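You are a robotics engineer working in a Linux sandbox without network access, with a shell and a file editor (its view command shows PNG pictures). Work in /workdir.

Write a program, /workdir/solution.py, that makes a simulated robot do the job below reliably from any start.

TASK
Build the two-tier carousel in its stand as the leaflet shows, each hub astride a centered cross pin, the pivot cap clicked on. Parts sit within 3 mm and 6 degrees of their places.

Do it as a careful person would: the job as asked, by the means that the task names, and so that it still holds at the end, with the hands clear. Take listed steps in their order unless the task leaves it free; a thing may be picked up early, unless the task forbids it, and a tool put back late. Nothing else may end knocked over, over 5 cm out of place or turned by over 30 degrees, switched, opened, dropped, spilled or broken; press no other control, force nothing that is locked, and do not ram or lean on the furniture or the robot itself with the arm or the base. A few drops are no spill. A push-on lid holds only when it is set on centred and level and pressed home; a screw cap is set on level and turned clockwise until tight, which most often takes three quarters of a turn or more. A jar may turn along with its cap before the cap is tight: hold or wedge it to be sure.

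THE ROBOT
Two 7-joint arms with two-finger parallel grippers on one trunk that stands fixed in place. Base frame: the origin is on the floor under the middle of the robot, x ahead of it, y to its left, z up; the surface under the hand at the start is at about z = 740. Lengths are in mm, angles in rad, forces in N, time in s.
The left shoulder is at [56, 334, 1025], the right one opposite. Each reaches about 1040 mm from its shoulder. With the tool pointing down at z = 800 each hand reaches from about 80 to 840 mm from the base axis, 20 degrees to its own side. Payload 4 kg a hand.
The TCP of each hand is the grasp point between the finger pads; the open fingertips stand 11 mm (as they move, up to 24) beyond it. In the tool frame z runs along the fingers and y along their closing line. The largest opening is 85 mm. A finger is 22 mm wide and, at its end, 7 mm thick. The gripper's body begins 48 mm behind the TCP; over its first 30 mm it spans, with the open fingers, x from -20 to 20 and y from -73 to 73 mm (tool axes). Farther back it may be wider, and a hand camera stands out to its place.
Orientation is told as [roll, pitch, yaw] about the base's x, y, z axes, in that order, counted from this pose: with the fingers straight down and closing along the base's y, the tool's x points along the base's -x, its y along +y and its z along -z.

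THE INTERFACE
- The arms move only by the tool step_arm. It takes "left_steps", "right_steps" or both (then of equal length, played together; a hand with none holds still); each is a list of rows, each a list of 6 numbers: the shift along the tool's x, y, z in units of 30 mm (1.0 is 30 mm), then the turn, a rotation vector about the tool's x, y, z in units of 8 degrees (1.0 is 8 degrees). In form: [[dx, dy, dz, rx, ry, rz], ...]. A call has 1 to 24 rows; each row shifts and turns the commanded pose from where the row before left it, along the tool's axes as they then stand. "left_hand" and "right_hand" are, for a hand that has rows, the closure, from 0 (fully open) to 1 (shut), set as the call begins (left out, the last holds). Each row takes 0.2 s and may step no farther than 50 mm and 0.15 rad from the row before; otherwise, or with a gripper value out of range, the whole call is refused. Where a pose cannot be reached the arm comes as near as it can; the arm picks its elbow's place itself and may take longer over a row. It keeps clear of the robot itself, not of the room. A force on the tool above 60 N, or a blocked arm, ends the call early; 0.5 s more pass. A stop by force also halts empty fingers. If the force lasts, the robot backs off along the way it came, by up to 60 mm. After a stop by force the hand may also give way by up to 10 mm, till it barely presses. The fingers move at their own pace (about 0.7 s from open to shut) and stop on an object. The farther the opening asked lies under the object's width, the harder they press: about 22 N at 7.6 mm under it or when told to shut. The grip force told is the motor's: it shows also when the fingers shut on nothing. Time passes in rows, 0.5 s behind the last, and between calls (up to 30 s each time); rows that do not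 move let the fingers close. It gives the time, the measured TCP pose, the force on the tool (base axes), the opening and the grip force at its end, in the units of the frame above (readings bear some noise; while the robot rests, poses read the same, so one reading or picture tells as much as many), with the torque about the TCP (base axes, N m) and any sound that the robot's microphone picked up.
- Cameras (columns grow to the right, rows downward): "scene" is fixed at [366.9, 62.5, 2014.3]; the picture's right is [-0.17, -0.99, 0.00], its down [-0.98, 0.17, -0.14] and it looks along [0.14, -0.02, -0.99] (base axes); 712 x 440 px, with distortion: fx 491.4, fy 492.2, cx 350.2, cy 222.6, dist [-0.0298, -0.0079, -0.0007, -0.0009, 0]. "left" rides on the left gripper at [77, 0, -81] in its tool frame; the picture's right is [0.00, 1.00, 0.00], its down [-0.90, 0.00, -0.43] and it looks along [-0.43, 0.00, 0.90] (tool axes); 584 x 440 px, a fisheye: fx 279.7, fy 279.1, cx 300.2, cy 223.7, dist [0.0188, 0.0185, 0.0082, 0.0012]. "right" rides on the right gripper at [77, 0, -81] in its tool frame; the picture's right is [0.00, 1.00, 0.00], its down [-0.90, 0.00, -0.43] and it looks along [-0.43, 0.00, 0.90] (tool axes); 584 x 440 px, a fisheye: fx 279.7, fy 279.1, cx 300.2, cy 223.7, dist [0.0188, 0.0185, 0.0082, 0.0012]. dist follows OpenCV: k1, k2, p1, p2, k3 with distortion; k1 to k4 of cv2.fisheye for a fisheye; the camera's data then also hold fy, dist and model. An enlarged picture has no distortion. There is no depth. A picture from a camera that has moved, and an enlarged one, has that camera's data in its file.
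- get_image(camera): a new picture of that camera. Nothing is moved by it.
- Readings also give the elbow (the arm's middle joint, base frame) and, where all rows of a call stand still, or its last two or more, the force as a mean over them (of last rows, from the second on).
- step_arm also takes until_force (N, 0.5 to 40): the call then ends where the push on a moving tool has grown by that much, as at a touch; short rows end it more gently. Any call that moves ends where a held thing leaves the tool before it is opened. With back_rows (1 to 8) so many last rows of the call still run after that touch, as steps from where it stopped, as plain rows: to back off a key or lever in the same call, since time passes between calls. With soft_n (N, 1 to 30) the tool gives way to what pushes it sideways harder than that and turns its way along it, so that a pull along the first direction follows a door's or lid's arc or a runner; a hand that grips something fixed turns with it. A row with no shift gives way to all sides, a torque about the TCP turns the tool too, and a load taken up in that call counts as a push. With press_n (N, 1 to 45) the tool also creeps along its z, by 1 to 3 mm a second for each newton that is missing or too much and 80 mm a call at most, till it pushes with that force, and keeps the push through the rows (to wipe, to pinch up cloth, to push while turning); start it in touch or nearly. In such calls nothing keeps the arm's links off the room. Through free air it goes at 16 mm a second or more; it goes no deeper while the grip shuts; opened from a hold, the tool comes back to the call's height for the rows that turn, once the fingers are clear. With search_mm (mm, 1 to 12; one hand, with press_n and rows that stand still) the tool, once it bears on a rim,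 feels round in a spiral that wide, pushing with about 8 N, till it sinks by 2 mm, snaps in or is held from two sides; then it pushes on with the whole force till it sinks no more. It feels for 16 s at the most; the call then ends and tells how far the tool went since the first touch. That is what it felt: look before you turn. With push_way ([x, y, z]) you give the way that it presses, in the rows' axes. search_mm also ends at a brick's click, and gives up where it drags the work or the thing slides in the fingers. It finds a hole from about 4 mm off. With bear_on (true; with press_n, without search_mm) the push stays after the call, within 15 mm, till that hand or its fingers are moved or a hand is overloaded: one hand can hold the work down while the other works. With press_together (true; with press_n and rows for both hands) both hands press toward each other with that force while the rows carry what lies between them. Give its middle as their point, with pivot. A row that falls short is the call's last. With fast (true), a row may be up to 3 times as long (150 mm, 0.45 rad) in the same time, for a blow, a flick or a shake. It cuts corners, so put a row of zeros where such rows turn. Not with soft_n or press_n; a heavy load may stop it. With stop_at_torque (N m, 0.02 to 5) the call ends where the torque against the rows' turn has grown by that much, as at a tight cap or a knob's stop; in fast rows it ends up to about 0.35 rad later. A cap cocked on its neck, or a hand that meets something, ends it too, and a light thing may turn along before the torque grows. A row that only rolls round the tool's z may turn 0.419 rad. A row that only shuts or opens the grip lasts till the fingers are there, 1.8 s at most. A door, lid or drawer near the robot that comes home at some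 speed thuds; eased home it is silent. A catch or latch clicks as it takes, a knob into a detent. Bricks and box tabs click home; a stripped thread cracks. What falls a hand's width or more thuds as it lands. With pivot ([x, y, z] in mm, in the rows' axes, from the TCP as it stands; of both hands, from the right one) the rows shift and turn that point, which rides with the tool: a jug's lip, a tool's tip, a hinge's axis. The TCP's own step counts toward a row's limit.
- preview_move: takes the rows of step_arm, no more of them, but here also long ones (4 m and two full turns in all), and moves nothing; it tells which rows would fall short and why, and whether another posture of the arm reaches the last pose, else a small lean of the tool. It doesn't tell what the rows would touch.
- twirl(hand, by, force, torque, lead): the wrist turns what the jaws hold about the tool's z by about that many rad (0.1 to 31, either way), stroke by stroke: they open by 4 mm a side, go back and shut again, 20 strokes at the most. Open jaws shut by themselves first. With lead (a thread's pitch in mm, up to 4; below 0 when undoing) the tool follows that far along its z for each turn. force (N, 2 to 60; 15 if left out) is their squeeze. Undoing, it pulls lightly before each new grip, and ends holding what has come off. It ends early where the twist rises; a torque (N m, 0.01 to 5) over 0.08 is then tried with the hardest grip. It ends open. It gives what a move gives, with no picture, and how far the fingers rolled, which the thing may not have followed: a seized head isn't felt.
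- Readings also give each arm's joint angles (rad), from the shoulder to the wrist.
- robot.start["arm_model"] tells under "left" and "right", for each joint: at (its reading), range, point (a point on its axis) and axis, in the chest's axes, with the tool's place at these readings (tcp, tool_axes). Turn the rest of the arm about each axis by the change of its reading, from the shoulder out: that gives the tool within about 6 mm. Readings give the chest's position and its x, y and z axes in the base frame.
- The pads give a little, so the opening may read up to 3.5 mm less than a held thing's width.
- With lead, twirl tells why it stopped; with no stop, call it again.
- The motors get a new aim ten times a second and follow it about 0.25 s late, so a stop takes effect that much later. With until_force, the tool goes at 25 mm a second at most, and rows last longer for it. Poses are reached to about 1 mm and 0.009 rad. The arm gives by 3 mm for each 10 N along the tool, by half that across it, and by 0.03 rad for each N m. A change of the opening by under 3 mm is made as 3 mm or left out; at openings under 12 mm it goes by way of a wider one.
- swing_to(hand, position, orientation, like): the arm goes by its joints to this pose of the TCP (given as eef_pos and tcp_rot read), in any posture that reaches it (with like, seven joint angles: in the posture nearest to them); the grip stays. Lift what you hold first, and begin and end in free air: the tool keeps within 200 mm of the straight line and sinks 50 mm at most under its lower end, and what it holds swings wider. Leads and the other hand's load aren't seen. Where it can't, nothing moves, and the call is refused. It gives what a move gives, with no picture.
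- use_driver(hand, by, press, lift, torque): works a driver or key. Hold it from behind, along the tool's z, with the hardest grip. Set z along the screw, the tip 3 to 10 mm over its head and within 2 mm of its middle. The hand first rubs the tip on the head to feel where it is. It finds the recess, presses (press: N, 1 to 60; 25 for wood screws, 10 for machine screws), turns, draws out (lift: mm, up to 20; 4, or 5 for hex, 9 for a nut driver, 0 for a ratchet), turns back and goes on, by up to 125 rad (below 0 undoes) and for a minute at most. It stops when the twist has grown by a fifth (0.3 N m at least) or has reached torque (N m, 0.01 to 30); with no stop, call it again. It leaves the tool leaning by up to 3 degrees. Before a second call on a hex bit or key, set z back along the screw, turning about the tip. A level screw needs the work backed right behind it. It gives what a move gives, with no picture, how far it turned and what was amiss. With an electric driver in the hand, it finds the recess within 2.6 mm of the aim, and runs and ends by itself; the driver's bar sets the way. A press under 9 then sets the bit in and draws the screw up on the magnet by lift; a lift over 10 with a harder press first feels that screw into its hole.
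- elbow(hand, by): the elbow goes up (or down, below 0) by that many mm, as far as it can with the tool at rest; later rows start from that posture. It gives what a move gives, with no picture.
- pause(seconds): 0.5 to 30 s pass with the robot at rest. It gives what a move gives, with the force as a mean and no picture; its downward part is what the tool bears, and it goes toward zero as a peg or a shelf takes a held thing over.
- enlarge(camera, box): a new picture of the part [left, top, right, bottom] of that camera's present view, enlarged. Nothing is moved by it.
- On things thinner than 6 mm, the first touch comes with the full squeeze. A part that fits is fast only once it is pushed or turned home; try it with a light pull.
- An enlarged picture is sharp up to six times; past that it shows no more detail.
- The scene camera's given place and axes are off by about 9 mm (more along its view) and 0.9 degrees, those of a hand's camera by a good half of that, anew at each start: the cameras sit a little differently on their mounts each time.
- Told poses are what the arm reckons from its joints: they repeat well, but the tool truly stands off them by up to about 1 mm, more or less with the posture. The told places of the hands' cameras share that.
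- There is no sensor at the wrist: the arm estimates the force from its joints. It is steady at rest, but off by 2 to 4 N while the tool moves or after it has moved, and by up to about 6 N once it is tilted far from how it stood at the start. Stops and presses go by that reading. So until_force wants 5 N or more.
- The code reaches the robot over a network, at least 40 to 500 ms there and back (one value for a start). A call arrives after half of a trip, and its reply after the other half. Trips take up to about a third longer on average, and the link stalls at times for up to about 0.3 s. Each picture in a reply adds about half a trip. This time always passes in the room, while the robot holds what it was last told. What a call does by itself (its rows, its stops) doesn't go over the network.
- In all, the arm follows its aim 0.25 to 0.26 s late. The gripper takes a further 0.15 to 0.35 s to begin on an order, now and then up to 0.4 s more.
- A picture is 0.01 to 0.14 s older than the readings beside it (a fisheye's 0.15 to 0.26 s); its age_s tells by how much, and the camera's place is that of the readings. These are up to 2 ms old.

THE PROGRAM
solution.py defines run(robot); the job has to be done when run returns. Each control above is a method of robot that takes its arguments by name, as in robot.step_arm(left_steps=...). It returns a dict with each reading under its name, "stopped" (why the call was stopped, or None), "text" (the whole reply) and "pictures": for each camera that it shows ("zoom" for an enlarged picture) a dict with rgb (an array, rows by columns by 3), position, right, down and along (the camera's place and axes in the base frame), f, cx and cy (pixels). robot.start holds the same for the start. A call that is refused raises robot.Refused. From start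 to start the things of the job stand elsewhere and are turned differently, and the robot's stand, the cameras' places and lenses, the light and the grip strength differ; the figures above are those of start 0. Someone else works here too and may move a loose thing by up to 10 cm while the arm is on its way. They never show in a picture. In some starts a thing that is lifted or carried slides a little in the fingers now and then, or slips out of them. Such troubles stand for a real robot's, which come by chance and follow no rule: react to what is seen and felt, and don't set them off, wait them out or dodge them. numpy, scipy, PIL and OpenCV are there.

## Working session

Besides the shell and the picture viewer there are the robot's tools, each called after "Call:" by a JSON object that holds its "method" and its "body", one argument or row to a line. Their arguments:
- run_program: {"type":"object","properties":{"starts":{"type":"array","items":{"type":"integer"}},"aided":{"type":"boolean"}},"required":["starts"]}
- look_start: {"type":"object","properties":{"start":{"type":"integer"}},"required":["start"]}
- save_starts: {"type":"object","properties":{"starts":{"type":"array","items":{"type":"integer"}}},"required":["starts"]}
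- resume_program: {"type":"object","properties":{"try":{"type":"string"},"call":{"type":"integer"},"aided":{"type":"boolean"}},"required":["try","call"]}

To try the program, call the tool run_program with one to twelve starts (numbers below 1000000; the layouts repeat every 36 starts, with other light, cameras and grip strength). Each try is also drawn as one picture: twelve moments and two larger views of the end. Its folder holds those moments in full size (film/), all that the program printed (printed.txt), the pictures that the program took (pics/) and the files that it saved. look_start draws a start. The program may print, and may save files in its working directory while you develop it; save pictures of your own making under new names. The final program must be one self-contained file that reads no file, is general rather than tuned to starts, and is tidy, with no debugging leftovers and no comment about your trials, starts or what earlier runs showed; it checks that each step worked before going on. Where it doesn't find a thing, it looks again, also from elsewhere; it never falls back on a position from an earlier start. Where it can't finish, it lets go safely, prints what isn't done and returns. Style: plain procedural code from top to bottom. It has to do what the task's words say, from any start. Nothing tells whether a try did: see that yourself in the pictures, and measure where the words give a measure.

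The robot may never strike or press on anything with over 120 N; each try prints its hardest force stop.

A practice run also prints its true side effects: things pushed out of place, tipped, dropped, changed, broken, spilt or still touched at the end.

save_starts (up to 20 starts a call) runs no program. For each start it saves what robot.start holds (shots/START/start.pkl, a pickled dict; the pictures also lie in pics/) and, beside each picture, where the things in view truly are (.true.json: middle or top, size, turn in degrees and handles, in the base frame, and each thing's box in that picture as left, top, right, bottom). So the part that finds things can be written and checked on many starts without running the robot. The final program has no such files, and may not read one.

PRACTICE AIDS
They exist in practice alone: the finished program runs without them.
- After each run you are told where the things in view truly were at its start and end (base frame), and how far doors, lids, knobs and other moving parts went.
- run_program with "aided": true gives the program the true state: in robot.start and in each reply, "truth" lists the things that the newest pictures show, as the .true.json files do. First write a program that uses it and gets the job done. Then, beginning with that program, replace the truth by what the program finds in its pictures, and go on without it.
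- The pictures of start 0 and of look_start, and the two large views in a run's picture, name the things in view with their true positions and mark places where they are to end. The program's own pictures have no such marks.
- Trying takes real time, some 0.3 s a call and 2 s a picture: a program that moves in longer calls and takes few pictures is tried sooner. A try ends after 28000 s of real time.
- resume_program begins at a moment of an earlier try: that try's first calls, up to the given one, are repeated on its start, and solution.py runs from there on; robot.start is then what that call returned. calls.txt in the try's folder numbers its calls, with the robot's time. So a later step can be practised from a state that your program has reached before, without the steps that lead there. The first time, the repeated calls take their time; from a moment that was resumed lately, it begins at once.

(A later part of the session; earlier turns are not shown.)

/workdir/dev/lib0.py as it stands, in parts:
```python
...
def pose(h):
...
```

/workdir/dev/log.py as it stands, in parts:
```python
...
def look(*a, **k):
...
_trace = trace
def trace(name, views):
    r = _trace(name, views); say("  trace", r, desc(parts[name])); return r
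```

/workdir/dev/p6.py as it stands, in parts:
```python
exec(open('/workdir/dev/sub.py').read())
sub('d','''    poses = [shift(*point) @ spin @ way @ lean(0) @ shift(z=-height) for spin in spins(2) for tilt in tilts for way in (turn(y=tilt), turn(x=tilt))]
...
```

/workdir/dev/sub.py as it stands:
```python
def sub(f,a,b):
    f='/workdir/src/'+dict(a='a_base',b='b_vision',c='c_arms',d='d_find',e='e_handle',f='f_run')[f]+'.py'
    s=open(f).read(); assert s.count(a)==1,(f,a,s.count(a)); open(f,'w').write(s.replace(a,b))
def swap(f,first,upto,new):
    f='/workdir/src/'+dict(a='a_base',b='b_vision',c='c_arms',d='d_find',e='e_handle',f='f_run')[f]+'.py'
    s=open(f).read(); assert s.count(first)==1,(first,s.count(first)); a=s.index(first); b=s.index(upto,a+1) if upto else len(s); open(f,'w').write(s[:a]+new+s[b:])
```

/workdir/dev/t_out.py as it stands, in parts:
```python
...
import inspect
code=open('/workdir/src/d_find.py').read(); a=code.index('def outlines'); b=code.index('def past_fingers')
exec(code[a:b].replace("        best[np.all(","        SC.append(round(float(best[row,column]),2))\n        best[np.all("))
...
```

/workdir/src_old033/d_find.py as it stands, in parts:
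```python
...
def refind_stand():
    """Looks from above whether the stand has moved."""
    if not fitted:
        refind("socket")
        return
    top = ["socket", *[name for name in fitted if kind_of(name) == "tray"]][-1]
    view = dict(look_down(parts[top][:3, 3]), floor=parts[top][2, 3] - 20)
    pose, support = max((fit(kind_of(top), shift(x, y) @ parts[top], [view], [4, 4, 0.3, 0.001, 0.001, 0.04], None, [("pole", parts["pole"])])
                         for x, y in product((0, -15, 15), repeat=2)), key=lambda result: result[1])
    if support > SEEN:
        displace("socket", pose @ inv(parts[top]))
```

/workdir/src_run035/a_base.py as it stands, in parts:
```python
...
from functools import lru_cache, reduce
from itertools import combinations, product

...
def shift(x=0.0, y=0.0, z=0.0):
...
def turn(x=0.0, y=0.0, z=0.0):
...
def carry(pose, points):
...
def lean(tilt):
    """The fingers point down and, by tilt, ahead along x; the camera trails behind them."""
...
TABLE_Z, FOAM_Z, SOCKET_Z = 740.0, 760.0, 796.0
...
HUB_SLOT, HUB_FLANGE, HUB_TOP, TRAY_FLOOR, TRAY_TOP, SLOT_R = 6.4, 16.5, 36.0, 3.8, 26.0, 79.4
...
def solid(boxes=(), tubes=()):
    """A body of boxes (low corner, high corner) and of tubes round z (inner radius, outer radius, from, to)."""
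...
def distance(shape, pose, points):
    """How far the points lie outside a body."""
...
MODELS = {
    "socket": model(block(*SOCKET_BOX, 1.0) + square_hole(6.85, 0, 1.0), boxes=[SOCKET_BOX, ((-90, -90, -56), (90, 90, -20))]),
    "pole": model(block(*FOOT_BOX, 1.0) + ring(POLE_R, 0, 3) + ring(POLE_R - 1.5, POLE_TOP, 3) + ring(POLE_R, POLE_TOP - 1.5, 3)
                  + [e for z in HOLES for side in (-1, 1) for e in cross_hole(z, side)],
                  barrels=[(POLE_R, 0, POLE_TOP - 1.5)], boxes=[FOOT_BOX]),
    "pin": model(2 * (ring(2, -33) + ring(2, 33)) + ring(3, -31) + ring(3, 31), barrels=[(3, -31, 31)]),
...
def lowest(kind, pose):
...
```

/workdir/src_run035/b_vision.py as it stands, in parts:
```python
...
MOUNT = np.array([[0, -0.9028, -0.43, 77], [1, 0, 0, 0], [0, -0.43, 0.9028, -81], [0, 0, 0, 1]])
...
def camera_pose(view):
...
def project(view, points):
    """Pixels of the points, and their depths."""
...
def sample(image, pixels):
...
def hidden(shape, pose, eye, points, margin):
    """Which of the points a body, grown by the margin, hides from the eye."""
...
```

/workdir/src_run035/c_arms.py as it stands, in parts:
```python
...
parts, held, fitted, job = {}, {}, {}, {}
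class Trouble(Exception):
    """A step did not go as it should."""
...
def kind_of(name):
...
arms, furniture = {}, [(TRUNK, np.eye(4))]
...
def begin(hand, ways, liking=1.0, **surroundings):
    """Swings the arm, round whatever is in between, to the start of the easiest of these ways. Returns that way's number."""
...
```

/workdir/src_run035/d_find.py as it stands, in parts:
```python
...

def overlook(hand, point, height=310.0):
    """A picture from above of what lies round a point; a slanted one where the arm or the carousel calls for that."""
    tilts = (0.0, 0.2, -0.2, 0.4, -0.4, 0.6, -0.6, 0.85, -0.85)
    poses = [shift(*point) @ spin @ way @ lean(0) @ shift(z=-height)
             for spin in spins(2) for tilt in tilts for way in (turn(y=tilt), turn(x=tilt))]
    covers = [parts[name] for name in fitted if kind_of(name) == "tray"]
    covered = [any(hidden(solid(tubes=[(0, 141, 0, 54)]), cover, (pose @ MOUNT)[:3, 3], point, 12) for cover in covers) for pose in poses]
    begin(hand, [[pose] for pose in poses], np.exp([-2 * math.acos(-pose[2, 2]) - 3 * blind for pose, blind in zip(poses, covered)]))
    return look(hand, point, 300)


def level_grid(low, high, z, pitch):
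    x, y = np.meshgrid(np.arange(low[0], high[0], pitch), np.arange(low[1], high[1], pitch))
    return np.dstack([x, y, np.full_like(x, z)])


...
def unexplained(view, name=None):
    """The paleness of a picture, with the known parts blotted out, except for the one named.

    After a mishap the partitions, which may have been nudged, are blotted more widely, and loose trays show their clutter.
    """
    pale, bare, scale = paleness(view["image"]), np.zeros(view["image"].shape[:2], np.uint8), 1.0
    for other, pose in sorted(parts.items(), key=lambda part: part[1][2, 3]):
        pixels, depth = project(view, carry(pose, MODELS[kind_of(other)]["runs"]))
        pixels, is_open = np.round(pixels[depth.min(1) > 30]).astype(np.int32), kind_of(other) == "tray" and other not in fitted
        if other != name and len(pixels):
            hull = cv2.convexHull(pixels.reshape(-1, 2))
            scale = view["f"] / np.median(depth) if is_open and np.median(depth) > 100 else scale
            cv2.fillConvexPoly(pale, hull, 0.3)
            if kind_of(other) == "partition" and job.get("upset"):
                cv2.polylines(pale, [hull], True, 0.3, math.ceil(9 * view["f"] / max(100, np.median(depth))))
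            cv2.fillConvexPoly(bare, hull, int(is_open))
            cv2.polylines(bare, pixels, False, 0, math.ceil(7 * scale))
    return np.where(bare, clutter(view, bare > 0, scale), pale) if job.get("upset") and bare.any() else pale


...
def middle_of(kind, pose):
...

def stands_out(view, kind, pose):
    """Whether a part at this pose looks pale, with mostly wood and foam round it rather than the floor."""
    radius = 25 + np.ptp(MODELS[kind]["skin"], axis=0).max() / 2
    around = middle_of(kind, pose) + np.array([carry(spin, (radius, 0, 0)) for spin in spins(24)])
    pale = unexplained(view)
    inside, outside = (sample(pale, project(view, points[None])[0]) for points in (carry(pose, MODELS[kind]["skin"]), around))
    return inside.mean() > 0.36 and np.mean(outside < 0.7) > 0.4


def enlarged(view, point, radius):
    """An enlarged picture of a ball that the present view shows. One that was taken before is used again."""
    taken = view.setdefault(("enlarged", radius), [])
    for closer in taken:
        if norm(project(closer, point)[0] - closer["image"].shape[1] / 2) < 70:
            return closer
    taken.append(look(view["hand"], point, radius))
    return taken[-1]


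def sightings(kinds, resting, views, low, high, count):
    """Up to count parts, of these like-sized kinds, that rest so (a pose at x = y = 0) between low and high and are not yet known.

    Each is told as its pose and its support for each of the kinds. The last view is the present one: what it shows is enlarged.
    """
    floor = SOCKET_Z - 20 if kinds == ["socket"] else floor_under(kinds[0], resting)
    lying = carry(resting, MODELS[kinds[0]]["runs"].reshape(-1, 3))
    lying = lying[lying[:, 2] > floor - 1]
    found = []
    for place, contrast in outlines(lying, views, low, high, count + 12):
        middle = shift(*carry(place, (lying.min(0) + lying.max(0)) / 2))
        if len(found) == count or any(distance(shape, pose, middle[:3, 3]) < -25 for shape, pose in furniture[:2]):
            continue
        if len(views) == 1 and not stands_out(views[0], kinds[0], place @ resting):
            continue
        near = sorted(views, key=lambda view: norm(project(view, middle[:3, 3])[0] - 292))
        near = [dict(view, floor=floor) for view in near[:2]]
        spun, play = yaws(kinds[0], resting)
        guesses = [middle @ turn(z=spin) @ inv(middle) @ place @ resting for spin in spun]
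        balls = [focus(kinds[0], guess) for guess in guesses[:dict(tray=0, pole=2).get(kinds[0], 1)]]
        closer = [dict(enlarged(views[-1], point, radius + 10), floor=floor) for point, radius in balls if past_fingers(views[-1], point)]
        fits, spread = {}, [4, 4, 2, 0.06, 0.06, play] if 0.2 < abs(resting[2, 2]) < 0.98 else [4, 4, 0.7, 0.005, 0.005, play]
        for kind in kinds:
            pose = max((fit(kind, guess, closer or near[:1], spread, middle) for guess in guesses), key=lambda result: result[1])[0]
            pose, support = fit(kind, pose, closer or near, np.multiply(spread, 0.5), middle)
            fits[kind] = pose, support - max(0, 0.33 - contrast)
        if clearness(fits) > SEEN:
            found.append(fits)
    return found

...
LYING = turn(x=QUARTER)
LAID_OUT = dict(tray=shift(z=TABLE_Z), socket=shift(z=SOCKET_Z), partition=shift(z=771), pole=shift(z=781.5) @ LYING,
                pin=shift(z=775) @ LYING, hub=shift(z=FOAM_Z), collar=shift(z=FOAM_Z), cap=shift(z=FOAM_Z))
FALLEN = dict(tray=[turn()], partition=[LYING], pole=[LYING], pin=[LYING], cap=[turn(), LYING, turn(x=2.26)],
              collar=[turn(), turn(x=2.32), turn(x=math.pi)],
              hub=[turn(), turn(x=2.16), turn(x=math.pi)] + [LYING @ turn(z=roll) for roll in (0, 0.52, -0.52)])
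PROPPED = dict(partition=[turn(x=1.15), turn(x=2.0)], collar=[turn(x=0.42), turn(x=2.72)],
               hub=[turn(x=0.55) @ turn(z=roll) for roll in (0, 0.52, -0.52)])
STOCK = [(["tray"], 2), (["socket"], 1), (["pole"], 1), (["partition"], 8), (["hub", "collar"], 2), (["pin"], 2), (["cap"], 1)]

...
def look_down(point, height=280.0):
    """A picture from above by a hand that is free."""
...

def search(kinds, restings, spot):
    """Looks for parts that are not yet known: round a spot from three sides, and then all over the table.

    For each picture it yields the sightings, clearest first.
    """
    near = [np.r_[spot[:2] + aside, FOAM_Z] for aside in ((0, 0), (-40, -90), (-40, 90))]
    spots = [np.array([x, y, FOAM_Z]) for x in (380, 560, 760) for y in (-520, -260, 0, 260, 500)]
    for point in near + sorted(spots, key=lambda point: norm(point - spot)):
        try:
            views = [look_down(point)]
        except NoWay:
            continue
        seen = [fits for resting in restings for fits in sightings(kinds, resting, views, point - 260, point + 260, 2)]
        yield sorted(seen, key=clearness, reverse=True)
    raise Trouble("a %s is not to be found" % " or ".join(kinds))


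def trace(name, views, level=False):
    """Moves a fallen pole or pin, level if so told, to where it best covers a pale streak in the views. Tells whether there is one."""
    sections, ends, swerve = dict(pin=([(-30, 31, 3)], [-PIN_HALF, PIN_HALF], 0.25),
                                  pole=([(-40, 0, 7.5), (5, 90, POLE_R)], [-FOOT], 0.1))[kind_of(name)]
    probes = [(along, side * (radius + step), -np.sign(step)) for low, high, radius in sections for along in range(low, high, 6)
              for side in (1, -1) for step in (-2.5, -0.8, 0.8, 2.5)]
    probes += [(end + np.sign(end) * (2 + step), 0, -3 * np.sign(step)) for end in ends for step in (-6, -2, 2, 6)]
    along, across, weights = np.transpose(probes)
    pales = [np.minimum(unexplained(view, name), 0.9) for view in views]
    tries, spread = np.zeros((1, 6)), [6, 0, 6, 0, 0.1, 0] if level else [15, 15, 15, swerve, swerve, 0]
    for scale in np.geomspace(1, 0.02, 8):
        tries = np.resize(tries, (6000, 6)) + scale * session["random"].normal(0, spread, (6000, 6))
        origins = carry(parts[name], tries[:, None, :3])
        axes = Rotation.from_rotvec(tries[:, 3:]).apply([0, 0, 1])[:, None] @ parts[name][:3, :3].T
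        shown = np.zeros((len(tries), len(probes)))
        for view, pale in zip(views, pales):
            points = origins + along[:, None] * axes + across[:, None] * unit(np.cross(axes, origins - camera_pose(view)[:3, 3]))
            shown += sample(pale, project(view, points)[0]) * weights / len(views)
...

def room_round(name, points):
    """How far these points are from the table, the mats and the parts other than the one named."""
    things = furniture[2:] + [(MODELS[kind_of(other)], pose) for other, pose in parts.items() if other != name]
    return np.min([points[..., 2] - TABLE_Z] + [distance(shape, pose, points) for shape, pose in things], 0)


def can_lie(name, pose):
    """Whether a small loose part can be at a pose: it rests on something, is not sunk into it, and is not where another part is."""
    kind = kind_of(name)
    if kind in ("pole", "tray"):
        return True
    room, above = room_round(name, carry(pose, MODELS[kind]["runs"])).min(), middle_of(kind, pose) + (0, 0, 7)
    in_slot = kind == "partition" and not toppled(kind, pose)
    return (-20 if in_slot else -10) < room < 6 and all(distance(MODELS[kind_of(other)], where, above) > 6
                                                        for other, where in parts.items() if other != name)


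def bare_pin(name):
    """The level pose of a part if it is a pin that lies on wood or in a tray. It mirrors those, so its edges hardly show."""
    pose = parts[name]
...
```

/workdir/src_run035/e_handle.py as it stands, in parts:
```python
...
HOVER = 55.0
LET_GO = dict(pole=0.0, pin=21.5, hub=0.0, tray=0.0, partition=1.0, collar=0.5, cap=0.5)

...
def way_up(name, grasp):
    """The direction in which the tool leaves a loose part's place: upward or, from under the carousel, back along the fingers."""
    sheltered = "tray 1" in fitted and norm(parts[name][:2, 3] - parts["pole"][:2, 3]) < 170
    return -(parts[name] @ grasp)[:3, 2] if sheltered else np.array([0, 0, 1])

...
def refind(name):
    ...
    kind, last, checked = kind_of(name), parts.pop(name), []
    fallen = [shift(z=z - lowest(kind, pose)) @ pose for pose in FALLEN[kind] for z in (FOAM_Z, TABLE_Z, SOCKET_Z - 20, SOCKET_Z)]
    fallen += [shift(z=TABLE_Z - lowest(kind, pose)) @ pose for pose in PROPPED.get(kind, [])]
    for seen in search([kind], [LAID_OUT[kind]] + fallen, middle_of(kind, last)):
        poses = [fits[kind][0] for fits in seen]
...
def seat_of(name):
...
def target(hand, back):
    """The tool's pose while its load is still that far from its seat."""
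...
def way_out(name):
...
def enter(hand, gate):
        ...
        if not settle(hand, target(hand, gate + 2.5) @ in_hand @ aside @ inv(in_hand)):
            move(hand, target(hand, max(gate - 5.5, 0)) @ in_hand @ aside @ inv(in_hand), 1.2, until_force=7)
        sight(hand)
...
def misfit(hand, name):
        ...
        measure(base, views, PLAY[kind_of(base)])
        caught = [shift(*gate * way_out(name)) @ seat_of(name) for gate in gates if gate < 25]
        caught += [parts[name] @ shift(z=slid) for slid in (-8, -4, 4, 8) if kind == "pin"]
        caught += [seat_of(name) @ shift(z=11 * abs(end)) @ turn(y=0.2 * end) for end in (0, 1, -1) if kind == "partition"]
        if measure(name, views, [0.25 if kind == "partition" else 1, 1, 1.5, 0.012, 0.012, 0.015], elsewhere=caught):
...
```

```bash
cd /workdir && cat > /tmp/e1.py <<'EOF'
exec(open('/workdir/dev/sub.py').read())
# pole fix + hub let go
sub('e','''caught = [shift(*gate * way_out(name)) @ seat_of(name) for gate in gates if gate < 25]''',
 '''caught = [shift(*gate * way_out(name)) @ seat_of(name) for gate in [0, *gates] if gate < 25 and kind != "pin"]''')
sub('e','''caught += [seat_of(name) @ shift(z=11 * abs(end)) @ turn(y=0.2 * end) for end in (0, 1, -1) if kind == "partition"]''',
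 '''caught += [seat_of(name) @ shift(z=11) @ turn(y=slope) for slope in (0.2, -0.2) if kind == "partition"]''')
sub('e','pin=21.5, hub=0.0,','pin=21.5, hub=1.2,')
sub('e','target(hand, max(gate - 5.5, 0))','target(hand, max(gate - 5.5, LET_GO[kind]))')
# mounted trays
swap('d','def overlook(','def level_grid','''def mounted_trays():
    return [name for name in fitted if kind_of(name) == "tray"]


def covered(point, eye, margin):
    """Whether a mounted tray that is higher than a point hides that from the eye."""
    return any(hidden(solid(tubes=[(0, 141, 0, 54)]), parts[tray], eye, point, margin)
               for tray in mounted_trays() if parts[tray][2, 3] > point[2])


def overlook(hand, point, height=310.0):
    """A picture from above of what lies round a point; a slanted one where the arm or the carousel calls for that."""
    tilts = (0.0, 0.2, -0.2, 0.4, -0.4, 0.6, -0.6, 0.85, -0.85)
    poses = [shift(*point) @ spin @ way @ lean(0) @ shift(z=-height)
             for spin in spins(2) for tilt in tilts for way in (turn(y=tilt), turn(x=tilt))]
    liking = np.exp([-2 * math.acos(-pose[2, 2]) - 3 * covered(point, (pose @ MOUNT)[:3, 3], 12) for pose in poses])
    begin(hand, [[pose] for pose in poses], liking)
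    return look(hand, point, 300)


''')
sub('d','and loose trays show their clutter','and the trays show their clutter')
sub('d','''key=lambda part: part[1][2, 3]):''','''key=lambda part: middle_of(kind_of(part[0]), part[1])[2]):''')
sub('d','''kind_of(other) == "tray" and other not in fitted''','''kind_of(other) == "tray"''')
swap('d','def stands_out(','def enlarged','''def room_round(name, points):
    """How far these points are from the table, the mats and the parts other than the one named."""
    things = furniture[2:] + [(MODELS[kind_of(other)], pose) for other, pose in parts.items() if other != name]
    return np.min([points[..., 2] - TABLE_Z] + [distance(shape, pose, points) for shape, pose in things], 0)


def stands_out(view, kind, pose):
    """Whether a part at this pose is in sight, not in mid-air, and looks pale, with mostly wood and foam round it rather than the floor."""
    middle, points = middle_of(kind, pose), carry(pose, MODELS[kind]["skin"])
    if covered(middle, camera_pose(view)[:3, 3], 0) or room_round(None, points).min() > 40:
        return False
    radius = 25 + np.ptp(MODELS[kind]["skin"], axis=0).max() / 2
    around = middle + np.array([carry(spin, (radius, 0, 0)) for spin in spins(24)])
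    pale = unexplained(view)
    inside, outside = (sample(pale, project(view, some[None])[0]) for some in (points, around))
    return inside.mean() > 0.36 and np.mean(outside < 0.7) > 0.4


''')
s=open('/workdir/src/d_find.py').read(); a=s.rindex('def room_round'); b=s.index('def can_lie'); open('/workdir/src/d_find.py','w').write(s[:a]+s[b:])
sub('d','''    found = []
    for place, contrast in outlines''','''    found, askew = [], 0.2 < abs(resting[2, 2]) < 0.98 or lying[:, 2].min() > SOCKET_Z + 20
    for place, contrast in outlines''')
sub('d','''if 0.2 < abs(resting[2, 2]) < 0.98 else [4, 4, 0.7''','''if askew else [4, 4, 0.7''')
swap('d','def search(','def trace','''def scan(kinds, restings, points):
    """Looks down on each point in turn for parts that are not yet known. For each picture it yields the sightings, clearest first."""
    for point in points:
        try:
            views = [look_down(point)]
        except NoWay:
            continue
        seen = [fits for resting in restings for fits in sightings(kinds, resting, views, point - 260, point + 260, 2)]
        yield sorted(seen, key=clearness, reverse=True)


def search(kinds, restings, spot):
    """Scans round a spot from three sides, and then all over the table."""
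    near = [np.r_[spot[:2] + aside, FOAM_Z] for aside in ((0, 0), (-40, -90), (-40, 90))]
    spots = [np.array([x, y, FOAM_Z]) for x in (380, 560, 760) for y in (-520, -260, 0, 260, 500)]
    yield from scan(kinds, restings, near + sorted(spots, key=lambda point: norm(point - spot)))
    raise Trouble("a %s is not to be found" % " or ".join(kinds))


def resting_on(kind, poses, *levels):
    return [shift(z=level - lowest(kind, pose)) @ pose for pose in poses for level in levels]


def search_tray(kind, spot):
    """Scans the quarters of the highest mounted tray, if a part that fell from a spot may have landed in it."""
    for tray in [parts[name] for name in mounted_trays()[-1:] if kind != "tray"]:
        if norm(spot[:2] - tray[:2, 3]) < 260 and spot[2] > tray[2, 3]:
            restings = resting_on(kind, FALLEN[kind] + PROPPED.get(kind, []), tray[2, 3] + TRAY_FLOOR)
            if kind == "partition":
                restings += resting_on(kind, [turn(), LYING], tray[2, 3] + TRAY_TOP) + resting_on(kind, ON_RIM, tray[2, 3] + TRAY_FLOOR)
            quarters = [carry(tray @ spin, (55, 55, TRAY_FLOOR)) for spin in spins(4)]
            yield from scan([kind], restings, sorted(quarters, key=lambda point: norm(point - spot)))


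''')
sub('d','''STOCK = [''','''ON_RIM = [turn()] + [turn(y=slope) @ pose for slope in (0.2, -0.2) for pose in (turn(), LYING)]
STOCK = [''')
sub('e','''    fallen = [shift(z=z - lowest(kind, pose)) @ pose for pose in FALLEN[kind] for z in (FOAM_Z, TABLE_Z, SOCKET_Z - 20, SOCKET_Z)]
    fallen += [shift(z=TABLE_Z - lowest(kind, pose)) @ pose for pose in PROPPED.get(kind, [])]
    for seen in search([kind], [LAID_OUT[kind]] + fallen, middle_of(kind, last)):''','''    restings, spot = [LAID_OUT[kind]] + resting_on(kind, FALLEN[kind], FOAM_Z, TABLE_Z, SOCKET_Z - 20, SOCKET_Z), middle_of(kind, last)
    for seen in chain(search_tray(kind, spot), search([kind], restings + resting_on(kind, PROPPED.get(kind, []), TABLE_Z), spot)):''')
sub('a','from itertools import combinations','from itertools import chain, combinations')
sub('e','''    sheltered = "tray 1" in fitted and norm(parts[name][:2, 3] - parts["pole"][:2, 3]) < 170
''','''    sheltered = any(norm((parts[tray] - parts[name])[:2, 3]) < 170 and parts[tray][2, 3] > parts[name][2, 3] + 10 for tray in mounted_trays())
''')
sub('e','''top = ["socket", *[name for name in fitted if kind_of(name) == "tray"]][-1]''','''top = ["socket", *mounted_trays()][-1]''')
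EOF
python3 /tmp/e1.py && sed -i 's/^def trace(name, views):/def trace(name, views, **k):/; s/r = _trace(name, views); say/r = _trace(name, views, **k); say/' dev/log.py && python3 dev/build.py && python3 dev/lint.py | grep -v "^unused [a-z_]* in"; cat dev/t1.py; grep -n "DROP\|TROUBLE\|PRINT\|REFOUND" runs/034_start1{08,13,18,21}/log.txt | cut -c1-170
```

```text
unused globals: ['cross_hole', 'LUG', 'run']
long lines: [] lines 1833
exec(open('/workdir/dev/env.py').read())
offline(0)
DBG=[]
def remat(): 
    for k in (-2,-1):
        b=furniture[k][0]['boxes'][0]; furniture[k]=(solid([((b[0][0],b[0][1],-60),b[1])]),furniture[k][1])
def laststate(run,call):
    best=None
    for l in open(f'/workdir/runs/{run}/log.txt'):
        m=re.match(r'SNAPSHOT (\S+) call (\d+)',l)
        if m and int(m[2])<=call: best=m[1]
    loadstate(f'/workdir/runs/{run}/s_{best}.pkl'); remat()
if __name__=='__main__':
 for run in sorted(glob.glob('/workdir/runs/034_start*')):
  run=run.split('/')[-1]; L=open(f'/workdir/runs/{run}/log.txt').read().splitlines(); name=None; cnt=0
  for i,l in enumerate(L):
    if l.startswith('====='): name=l[6:]; cnt=0
    if l.startswith('  trace True') and name.startswith('pin'):
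        cnt+=1
        if cnt>9: continue
        n=int(re.search(r'fit(\d+)',L[i+1])[1]); f=loadfit(run,n); laststate(run,f['ids'][0]); held.clear(); mount_error.update(f['mount']); job['upset']=True
        parts[name]=f['guess']; DBG.clear(); r=examine(name,f['views'])
        print(run[-3:],n,f"{f['support']:.2f}",r,desc(parts[name]),DBG)
runs/034_start108/log.txt:212:TROUBLE in present the pin 1 slipped out of the fingers
runs/034_start108/log.txt:214:PRINT Trouble: the pin 1 slipped out of the fingers.
runs/034_start108/log.txt:251:REFOUND pin 1 [ 510.54 -102.43  743.12] rpy [90.81 -0.01 48.55]
runs/034_start108/log.txt:391:DROP hub 1 [ 618.65    9.63 1069.12] rpy [-0.04  2.7  81.49]
runs/034_start108/log.txt:394:PRINT Trouble: the hub 1 slipped (induced).
runs/034_start108/log.txt:441:REFOUND hub 1 [603.37  13.42 776.07] rpy [-0.03  0.21 84.28]
runs/034_start108/log.txt:621:DROP partition 1 [698.42 272.88 924.08] rpy [  8.66   7.11 -62.36]
runs/034_start108/log.txt:624:PRINT Trouble: the partition 1 slipped (induced).
runs/034_start108/log.txt:654:REFOUND partition 1 [589.28 329.64 740.71] rpy [91.22  0.82 66.21]
runs/034_start108/log.txt:658:TROUBLE in hover neither hand can take the partition 1 to its place
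runs/034_start108/log.txt:660:PRINT Trouble: neither hand can take the partition 1 to its place.
runs/034_start108/log.txt:688:REFOUND partition 1 [765.53 228.45 770.84] rpy [ 0.32 -0.19 -0.09]
runs/034_start108/log.txt:859:DROP partition 3 [532.3  155.87 964.1 ] rpy [  0.     0.23 -10.81]
runs/034_start108/log.txt:861:PRINT Trouble: the partition 3 slipped (induced).
runs/034_start108/log.txt:910:REFOUND partition 3 [589.97 329.05 742.78] rpy [89.64 -1.32 65.29]
runs/034_start108/log.txt:1094:DROP collar 1 [ 631.46  -54.77 1048.29] rpy [  -2.23    0.95 -174.14]
runs/034_start108/log.txt:1097:PRINT Trouble: the collar 1 slipped (induced).
runs/034_start108/log.txt:1396:TROUBLE in refind a collar is not to be found
runs/034_start108/log.txt:1424:DROP pin 2 [ 540.08 -116.11 1082.25] rpy [87.15  5.62 44.73]
runs/034_start108/log.txt:1427:PRINT Trouble: the pin 2 slipped (induced).
runs/034_start108/log.txt:1625:REFOUND pin 2 [723.25 267.51 778.02] rpy [89.56  0.14 98.47]
runs/034_start108/log.txt:1639:TROUBLE in hover the pin 2 is not where it was
runs/034_start108/log.txt:1641:PRINT Trouble: the pin 2 is not where it was.
runs/034_start108/log.txt:1727:REFOUND pin 2 [802.11 261.86 776.3 ] rpy [90.43 -0.09 91.33]
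runs/034_start108/log.txt:1740:TROUBLE in hover neither hand can take the pin 2 to its place
runs/034_start108/log.txt:1742:PRINT Trouble: neither hand can take the pin 2 to its place.
runs/034_start108/log.txt:1870:REFOUND pin 2 [789.35 260.37 778.69] rpy [89.48  0.   90.24]
runs/034_start108/log.txt:1874:TROUBLE in hover neither hand can take the pin 2 to its place
runs/034_start108/log.txt:1876:PRINT Trouble: neither hand can take the pin 2 to its place.
runs/034_start108/log.txt:1899:REFOUND pin 2 [734.08 265.08 760.6 ] rpy [92.2   0.28 90.98]
runs/034_start108/log.txt:1912:TROUBLE in hover the pin 2 is not where it was
runs/034_start108/log.txt:1914:PRINT Trouble: the pin 2 is not where it was.
runs/034_start108/log.txt:1938:REFOUND pin 2 [737.87 269.2  775.36] rpy [88.98  0.64 88.87]
runs/034_start108/log.txt:1951:TROUBLE in hover the pin 2 is not where it was
runs/034_start108/log.txt:1953:PRINT Trouble: the pin 2 is not where it was.
runs/034_start108/log.txt:2051:REFOUND pin 2 [792.61 297.27 777.64] rpy [89.8  -1.34 90.13]
runs/034_start108/log.txt:2072:TROUBLE in hover the pin 2 is not where it was
runs/034_start108/log.txt:2074:PRINT Trouble: the pin 2 is not where it was.
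runs/034_start108/log.txt:2111:REFOUND pin 2 [733.55 265.48 758.76] rpy [93.06  0.74 91.21]
runs/034_start108/log.txt:2115:TROUBLE in hover neither hand can take the pin 2 to its place
runs/034_start108/log.txt:2117:PRINT Trouble: neither hand can take the pin 2 to its place.
runs/034_start108/log.txt:2153:REFOUND pin 2 [804.43 272.47 775.25] rpy [90.56 -0.12 88.64]
runs/034_start108/log.txt:2166:TROUBLE in hover the pin 2 is not where it was
runs/034_start108/log.txt:2168:PRINT Trouble: the pin 2 is not where it was.
runs/034_start108/log.txt:2192:REFOUND pin 2 [734.81 264.2  761.58] rpy [92.93  0.28 91.03]
runs/034_start108/log.txt:2215:TROUBLE in hover the pin 2 is not where it was
runs/034_start108/log.txt:2217:PRINT Trouble: the pin 2 is not where it was.
runs/034_start108/log.txt:2240:REFOUND pin 2 [727.32 267.36 743.3 ] rpy [89.76 -0.83 90.16]
runs/034_start108/log.txt:2244:TROUBLE in hover neither hand can take the pin 2 to its place
runs/034_start108/log.txt:2246:PRINT Trouble: neither hand can take the pin 2 to its place.
runs/034_start108/log.txt:2269:REFOUND pin 2 [804.52 264.69 762.9 ] rpy [89.72 -0.02 90.29]
runs/034_start108/log.txt:2273:TROUBLE in hover neither hand can take the pin 2 to its place
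runs/034_start108/log.txt:2275:PRINT Trouble: neither hand can take the pin 2 to its place.
runs/034_start108/log.txt:2299:REFOUND pin 2 [739.62 267.67 774.24] rpy [89.51  0.14 99.68]
runs/034_start108/log.txt:2312:TROUBLE in hover the pin 2 is not where it was
runs/034_start108/log.txt:2314:PRINT Trouble: the pin 2 is not where it was.
runs/034_start108/log.txt:2365:REFOUND pin 2 [804.68 264.57 763.74] rpy [89.68 -0.05 90.04]
runs/034_start108/log.txt:2377:TROUBLE in hover the pin 2 is not where it was
runs/034_start108/log.txt:2379:PRINT Trouble: the pin 2 is not where it was.
runs/034_start108/log.txt:2415:REFOUND pin 2 [804.3  307.37 773.74] rpy [89.1   0.03 90.24]
runs/034_start108/log.txt:2427:TROUBLE in hover the pin 2 is not where it was
runs/034_start108/log.txt:2429:PRINT Trouble: the pin 2 is not where it was.
runs/034_start108/log.txt:2504:REFOUND pin 2 [791.43 256.37 779.  ] rpy [88.94 -0.03 90.08]
runs/034_start108/log.txt:2508:TROUBLE in hover neither hand can take the pin 2 to its place
runs/034_start108/log.txt:2510:PRINT Trouble: neither hand can take the pin 2 to its place.
runs/034_start108/log.txt:2535:DROP cap [ 552.72   37.7  1108.63] rpy [   0.21   -0.06 -154.71]
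runs/034_start108/log.txt:2538:PRINT Trouble: the cap slipped (induced).
runs/034_start108/log.txt:2792:REFOUND cap [727.11 275.12 821.07] rpy [104.66   0.33   0.04]
runs/034_start108/log.txt:2810:TROUBLE in hover the cap is not where it was
runs/034_start108/log.txt:2812:PRINT Trouble: the cap is not where it was.
runs/034_start108/log.txt:2880:REFOUND cap [810.89 295.23 801.47] rpy [ 76.82 -16.48   3.89]
runs/034_start108/log.txt:2897:TROUBLE in hover the cap is not where it was
runs/034_start108/log.txt:2899:PRINT Trouble: the cap is not where it was.
runs/034_start108/log.txt:3842:TROUBLE in refind a cap is not to be found
runs/034_start113/log.txt:181:DROP pin 1 [437.44 -88.89 977.53] rpy [85.67 -2.06 55.94]
runs/034_start113/log.txt:184:PRINT Trouble: the pin 1 slipped (induced).
runs/034_start113/log.txt:479:TROUBLE in refind a pin is not to be found
runs/034_start113/log.txt:595:DROP hub 1 [ 708.61 -105.89  954.56] rpy [ -7.     6.46 178.42]
runs/034_start113/log.txt:598:PRINT Trouble: the hub 1 slipped (induced).
runs/034_start113/log.txt:644:REFOUND hub 1 [668.14 123.35 739.33] rpy [-0.13 -0.14 74.95]
runs/034_start113/log.txt:823:DROP partition 1 [674.59 345.12 898.27] rpy [ 0.4  -0.29 16.19]
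runs/034_start113/log.txt:825:PRINT Trouble: the partition 1 slipped (induced).
runs/034_start113/log.txt:853:REFOUND partition 1 [714.52 324.2  771.01] rpy [ 0.13  0.05 -0.11]
runs/034_start113/log.txt:1078:TROUBLE in hover the partition 4 is not where it was
runs/034_start113/log.txt:1080:PRINT Trouble: the partition 4 is not where it was.
runs/034_start113/log.txt:1108:REFOUND partition 4 [729.64 214.57 775.67] rpy [-8.98  7.75  2.59]
runs/034_start113/log.txt:1226:DROP collar 1 [ 440.76   25.07 1134.  ] rpy [  -0.32    0.08 -119.94]
runs/034_start113/log.txt:1229:PRINT Trouble: the collar 1 slipped (induced).
runs/034_start113/log.txt:1631:TROUBLE in refind a collar is not to be found
runs/034_start113/log.txt:1657:DROP cap [ 747.71 -271.23  947.79] rpy [  0.7    0.35 167.76]
runs/034_start113/log.txt:1660:PRINT Trouble: the cap slipped (induced).
runs/034_start113/log.txt:1732:REFOUND cap [ 763.55 -215.16  781.27] rpy [128.74   0.   150.23]
runs/034_start113/log.txt:1775:DROP cap [620.13 120.81 953.86] rpy [ 49.67  66.16 156.94]
runs/034_start113/log.txt:1778:PRINT Trouble: the cap slipped (induced).
runs/034_start113/log.txt:2338:REFOUND cap [360.39 356.33 753.1 ] rpy [89.86  0.   44.34]
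runs/034_start118/log.txt:263:TROUBLE in hover the hub 1 is not where it was
runs/034_start118/log.txt:265:PRINT Trouble: the hub 1 is not where it was.
runs/034_start118/log.txt:312:REFOUND hub 1 [ 769.44 -191.18  759.08] rpy [  0.13   0.1  179.52]
runs/034_start118/log.txt:628:DROP partition 3 [695.08 141.89 903.74] rpy [ -0.85  -5.96 127.64]
runs/034_start118/log.txt:631:PRINT Trouble: the partition 3 slipped (induced).
runs/034_start118/log.txt:660:REFOUND partition 3 [618.01 105.68 740.88] rpy [89.93 -0.74 52.06]
runs/034_start118/log.txt:847:DROP collar 1 [ 526.25 -117.74 1131.15] rpy [  -0.09   -0.33 -127.21]
runs/034_start118/log.txt:850:PRINT Trouble: the collar 1 slipped (induced).
runs/034_start118/log.txt:1217:TROUBLE in refind a collar is not to be found
runs/034_start118/log.txt:1243:DROP pin 2 [ 769.9    -0.31 1092.55] rpy [ 90.58 -38.28  48.47]
runs/034_start118/log.txt:1246:PRINT Trouble: the pin 2 slipped (induced).
runs/034_start118/log.txt:1300:REFOUND pin 2 [730.9   28.05 744.49] rpy [90.2   0.   74.06]
runs/034_start118/log.txt:1313:TROUBLE in hover the pin 2 is not where it was
runs/034_start118/log.txt:1315:PRINT Trouble: the pin 2 is not where it was.
runs/034_start118/log.txt:1338:REFOUND pin 2 [785.22 137.58 776.78] rpy [88.76 -0.15 84.01]
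runs/034_start118/log.txt:1342:TROUBLE in hover neither hand can take the pin 2 to its place
runs/034_start118/log.txt:1344:PRINT Trouble: neither hand can take the pin 2 to its place.
runs/034_start118/log.txt:1418:REFOUND pin 2 [728.23 142.32 768.2 ] rpy [89.71 -0.   84.85]
runs/034_start118/log.txt:1431:TROUBLE in hover the pin 2 is not where it was
runs/034_start118/log.txt:1433:PRINT Trouble: the pin 2 is not where it was.
runs/034_start118/log.txt:1467:REFOUND pin 2 [740.61 133.32 820.1 ] rpy [88.64  0.03 84.13]
runs/034_start118/log.txt:1480:TROUBLE in hover the pin 2 is not where it was
runs/034_start118/log.txt:1482:PRINT Trouble: the pin 2 is not where it was.
runs/034_start118/log.txt:1522:REFOUND pin 2 [785.67 128.18 821.29] rpy [88.17  0.02 84.24]
runs/034_start118/log.txt:1535:TROUBLE in hover the pin 2 is not where it was
runs/034_start118/log.txt:1537:PRINT Trouble: the pin 2 is not where it was.
runs/034_start118/log.txt:1558:REFOUND pin 2 [731.12  27.79 744.17] rpy [88.17 -0.01 73.76]
runs/034_start118/log.txt:1570:TROUBLE in hover the pin 2 is not where it was
runs/034_start118/log.txt:1572:PRINT Trouble: the pin 2 is not where it was.
runs/034_start118/log.txt:1595:REFOUND pin 2 [789.12 140.16 780.26] rpy [89.86  0.33 84.44]
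runs/034_start118/log.txt:1599:TROUBLE in hover neither hand can take the pin 2 to its place
runs/034_start118/log.txt:1601:PRINT Trouble: neither hand can take the pin 2 to its place.
runs/034_start118/log.txt:1634:REFOUND pin 2 [786.04 132.62 776.04] rpy [89.59 -0.91 84.45]
runs/034_start118/log.txt:1647:TROUBLE in hover the pin 2 is not where it was
runs/034_start118/log.txt:1649:PRINT Trouble: the pin 2 is not where it was.
runs/034_start118/log.txt:1670:REFOUND pin 2 [731.15  27.92 744.19] rpy [88.03 -0.02 73.7 ]
runs/034_start118/log.txt:1682:TROUBLE in hover the pin 2 is not where it was
runs/034_start118/log.txt:1684:PRINT Trouble: the pin 2 is not where it was.
runs/034_start118/log.txt:1716:REFOUND pin 2 [731.03  28.12 744.54] rpy [87.84  0.01 73.66]
runs/034_start118/log.txt:1728:TROUBLE in hover the pin 2 is not where it was
runs/034_start118/log.txt:1730:PRINT Trouble: the pin 2 is not where it was.
runs/034_start118/log.txt:1752:REFOUND pin 2 [792.49 137.29 774.16] rpy [89.67 -0.19 84.48]
runs/034_start118/log.txt:1756:TROUBLE in hover neither hand can take the pin 2 to its place
runs/034_start118/log.txt:1758:PRINT Trouble: neither hand can take the pin 2 to its place.
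runs/034_start118/log.txt:1815:REFOUND pin 2 [780.5  149.78 736.46] rpy [86.18  0.09 82.57]
runs/034_start118/log.txt:1819:TROUBLE in hover neither hand can take the pin 2 to its place
runs/034_start118/log.txt:1821:PRINT Trouble: neither hand can take the pin 2 to its place.
runs/034_start118/log.txt:1854:REFOUND pin 2 [719.   155.28 735.67] rpy [94.65  0.23 85.44]
runs/034_start118/log.txt:1858:TROUBLE in hover neither hand can take the pin 2 to its place
runs/034_start118/log.txt:1860:PRINT Trouble: neither hand can take the pin 2 to its place.
runs/034_start118/log.txt:1913:REFOUND pin 2 [780.82 150.44 737.14] rpy [86.15  0.11 82.47]
runs/034_start118/log.txt:1917:TROUBLE in hover neither hand can take the pin 2 to its place
runs/034_start118/log.txt:1919:PRINT Trouble: neither hand can take the pin 2 to its place.
runs/034_start118/log.txt:1969:REFOUND pin 2 [793.39 139.91 781.  ] rpy [91.94  1.51 84.92]
runs/034_start118/log.txt:1973:TROUBLE in hover neither hand can take the pin 2 to its place
runs/034_start118/log.txt:1975:PRINT Trouble: neither hand can take the pin 2 to its place.
runs/034_start118/log.txt:2000:DROP cap [ 816.3  -469.21  892.14] rpy [  0.41   0.54 150.77]
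runs/034_start118/log.txt:2003:PRINT Trouble: the cap slipped (induced).
runs/034_start118/log.txt:2175:REFOUND cap [ 779.19 -563.09  754.57] rpy [  78.08   -0.38 -162.17]
runs/034_start118/log.txt:2218:DROP cap [ 539.12 -133.1  1112.04] rpy [   3.55   -0.72 -159.12]
runs/034_start118/log.txt:2221:PRINT Trouble: the cap slipped (induced).
runs/034_start118/log.txt:2973:REFOUND cap [746.86 236.01 793.36] rpy [71.57 -1.85 -4.83]
runs/034_start118/log.txt:3007:TROUBLE in hover the cap is not where it was
runs/034_start118/log.txt:3009:PRINT Trouble: the cap is not where it was.
runs/034_start118/log.txt:3049:REFOUND cap [763.76 216.32 758.85] rpy [ 73.96  -1.39 175.25]
runs/034_start118/log.txt:3053:TROUBLE in hover neither hand can take the cap to its place
runs/034_start118/log.txt:3055:PRINT Trouble: neither hand can take the cap to its place.
runs/034_start118/log.txt:3092:REFOUND cap [758.43 214.66 785.97] rpy [94.93  2.51 -5.58]
runs/034_start118/log.txt:3123:TROUBLE in hover the cap is not where it was
runs/034_start118/log.txt:3125:PRINT Trouble: the cap is not where it was.
runs/034_start118/log.txt:3312:REFOUND cap [735.58 229.74 822.36] rpy [103.41  17.55 178.45]
runs/034_start118/log.txt:3333:TROUBLE in fetch the cap is no longer under the fingers
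runs/034_start118/log.txt:3335:PRINT Trouble: the cap is no longer under the fingers.
runs/034_start118/log.txt:3375:REFOUND cap [750.76 216.53 784.91] rpy [101.   -14.99 169.81]
runs/034_start118/log.txt:3392:TROUBLE in hover the cap is not where it was
runs/034_start118/log.txt:3394:PRINT Trouble: the cap is not where it was.
runs/034_start118/log.txt:3431:REFOUND cap [766.45 213.82 785.54] rpy [94.61  2.34 -5.62]
runs/034_start118/log.txt:3449:TROUBLE in hover neither hand can take the cap to its place
runs/034_start118/log.txt:3451:PRINT Trouble: neither hand can take the cap to its place.
runs/034_start118/log.txt:3526:REFOUND cap [748.32 163.49 762.04] rpy [102.66 -16.14  -8.81]
runs/034_start118/log.txt:3530:TROUBLE in hover neither hand can take the cap to its place
runs/034_start118/log.txt:3532:PRINT Trouble: neither hand can take the cap to its place.
runs/034_start118/log.txt:3717:REFOUND cap [770.32 234.09 755.83] rpy [70.57 -2.01 -5.4 ]
runs/034_start118/log.txt:3721:TROUBLE in hover neither hand can take the cap to its place
runs/034_start118/log.txt:3723:PRINT Trouble: neither hand can take the cap to its place.
runs/034_start118/log.txt:3759:REFOUND cap [720.82 188.86 811.41] rpy [102.55 -15.78 172.58]
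runs/034_start118/log.txt:3776:TROUBLE in hover the cap is not where it was
runs/034_start118/log.txt:3778:PRINT Trouble: the cap is not where it was.
runs/034_start118/log.txt:3814:REFOUND cap [747.93 218.4  816.84] rpy [104.92 -16.99  -9.59]
runs/034_start118/log.txt:3831:TROUBLE in hover the cap is not where it was
runs/034_start118/log.txt:3833:PRINT Trouble: the cap is not where it was.
runs/034_start118/log.txt:3868:REFOUND cap [780.22 190.62 754.93] rpy [93.64 -1.24 -6.63]
runs/034_start118/log.txt:3872:TROUBLE in hover neither hand can take the cap to its place
runs/034_start118/log.txt:3874:PRINT Trouble: neither hand can take the cap to its place.
runs/034_start118/log.txt:3928:REFOUND cap [766.83 218.68 813.26] rpy [99.71 17.82 -2.89]
runs/034_start118/log.txt:3945:TROUBLE in hover the cap is not where it was
runs/034_start118/log.txt:3947:PRINT Trouble: the cap is not where it was.
runs/034_start118/log.txt:4660:TROUBLE in refind a cap is not to be found
runs/034_start121/log.txt:270:DROP hub 1 [ 667.4  -137.67  960.66] rpy [   0.8     0.22 -178.  ]
runs/034_start121/log.txt:273:PRINT Trouble: the hub 1 slipped (induced).
runs/034_start121/log.txt:319:REFOUND hub 1 [662.21 -47.05 776.95] rpy [-179.75   -0.38 -153.55]
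runs/034_start121/log.txt:438:DROP tray 1 [468.46 187.29 943.37] rpy [  -5.22   24.32 -179.67]
runs/034_start121/log.txt:441:PRINT Trouble: the tray 1 slipped (induced).
runs/034_start121/log.txt:467:REFOUND tray 1 [468.93 180.93 740.11] rpy [   0.7    -0.49 -177.92]
runs/034_start121/log.txt:831:DROP collar 1 [ 575.86 -171.99 1080.84] rpy [  -1.28    0.98 -160.11]
runs/034_start121/log.txt:834:PRINT Trouble: the collar 1 slipped (induced).
runs/034_start121/log.txt:1111:TROUBLE in refind a collar is not to be found
runs/034_start121/log.txt:1138:DROP pin 2 [ 471.21 -132.06 1110.09] rpy [88.15 28.43 58.61]
runs/034_start121/log.txt:1140:PRINT Trouble: the pin 2 slipped (induced).
runs/034_start121/log.txt:1319:TROUBLE in refind a pin is not to be found
runs/034_start121/log.txt:1345:DROP cap [ 837.43 -344.25  920.5 ] rpy [-1.52 -7.26 54.62]
runs/034_start121/log.txt:1348:PRINT Trouble: the cap slipped (induced).
runs/034_start121/log.txt:1385:REFOUND cap [ 926.66 -325.82  753.76] rpy [ 89.91   0.   -94.93]
runs/034_start121/log.txt:1389:TROUBLE in hover neither hand can take the cap to its place
runs/034_start121/log.txt:1391:PRINT Trouble: neither hand can take the cap to its place.
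runs/034_start121/log.txt:1466:REFOUND cap [ 926.86 -325.57  753.88] rpy [ 89.87   0.   -94.85]
runs/034_start121/log.txt:1470:TROUBLE in hover neither hand can take the cap to its place
runs/034_start121/log.txt:1472:PRINT Trouble: neither hand can take the cap to its place.
runs/034_start121/log.txt:1529:REFOUND cap [ 926.95 -325.74  754.27] rpy [ 90.01  -0.   -95.01]
runs/034_start121/log.txt:1533:TROUBLE in hover neither hand can take the cap to its place
runs/034_start121/log.txt:1535:PRINT Trouble: neither hand can take the cap to its place.
runs/034_start121/log.txt:1591:REFOUND cap [ 926.72 -325.61  753.49] rpy [ 89.88  -0.   -95.08]
runs/034_start121/log.txt:1595:TROUBLE in hover neither hand can take the cap to its place
runs/034_start121/log.txt:1597:PRINT Trouble: neither hand can take the cap to its place.
runs/034_start121/log.txt:1634:REFOUND cap [ 927.02 -325.68  753.66] rpy [ 89.88  -0.   -95.06]
runs/034_start121/log.txt:1638:TROUBLE in hover neither hand can take the cap to its place
runs/034_start121/log.txt:1640:PRINT Trouble: neither hand can take the cap to its place.
runs/034_start121/log.txt:1699:REFOUND cap [ 926.79 -325.8   753.73] rpy [ 89.81  -0.   -95.01]
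runs/034_start121/log.txt:1703:TROUBLE in hover neither hand can take the cap to its place
runs/034_start121/log.txt:1705:PRINT Trouble: neither hand can take the cap to its place.
runs/034_start121/log.txt:1761:REFOUND cap [ 926.75 -325.73  754.55] rpy [ 90.01  -0.   -95.02]
runs/034_start121/log.txt:1765:TROUBLE in hover neither hand can take the cap to its place
runs/034_start121/log.txt:1767:PRINT Trouble: neither hand can take the cap to its place.
runs/034_start121/log.txt:1825:REFOUND cap [ 926.8  -325.66  753.82] rpy [ 89.77   0.   -95.03]
runs/034_start121/log.txt:1829:TROUBLE in hover neither hand can take the cap to its place
runs/034_start121/log.txt:1831:PRINT Trouble: neither hand can take the cap to its place.
runs/034_start121/log.txt:1888:REFOUND cap [ 926.71 -325.64  754.21] rpy [ 89.87   0.   -94.98]
runs/034_start121/log.txt:1892:TROUBLE in hover neither hand can take the cap to its place
runs/034_start121/log.txt:1894:PRINT Trouble: neither hand can take the cap to its place.
runs/034_start121/log.txt:1952:REFOUND cap [ 926.72 -325.77  754.44] rpy [ 89.96  -0.   -95.  ]
runs/034_start121/log.txt:1956:TROUBLE in hover neither hand can take the cap to its place
runs/034_start121/log.txt:1958:PRINT Trouble: neither hand can take the cap to its place.
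runs/034_start121/log.txt:2016:REFOUND cap [ 926.88 -325.68  753.82] rpy [ 89.79   0.   -95.05]
runs/034_start121/log.txt:2020:TROUBLE in hover neither hand can take the cap to its place
runs/034_start121/log.txt:2022:PRINT Trouble: neither hand can take the cap to its place.
runs/034_start121/log.txt:2060:REFOUND cap [ 926.94 -325.8   754.09] rpy [ 89.87  -0.   -95.04]
runs/034_start121/log.txt:2064:TROUBLE in hover neither hand can take the cap to its place
runs/034_start121/log.txt:2066:PRINT Trouble: neither hand can take the cap to its place.
runs/034_start121/log.txt:2141:REFOUND cap [ 926.74 -325.68  753.65] rpy [ 89.63  -0.   -94.97]
runs/034_start121/log.txt:2145:TROUBLE in hover neither hand can take the cap to its place
runs/034_start121/log.txt:2147:PRINT Trouble: neither hand can take the cap to its place.
runs/034_start121/log.txt:2205:REFOUND cap [ 926.79 -325.69  753.93] rpy [ 90.29  -0.   -95.18]
runs/034_start121/log.txt:2209:TROUBLE in hover neither hand can take the cap to its place
runs/034_start121/log.txt:2211:PRINT Trouble: neither hand can take the cap to its place.
runs/034_start121/log.txt:2271:REFOUND cap [ 926.91 -325.75  753.5 ] rpy [ 89.6   0.  -94.9]
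runs/034_start121/log.txt:2275:TROUBLE in hover neither hand can take the cap to its place
runs/034_start121/log.txt:2277:PRINT Trouble: neither hand can take the cap to its place.
```

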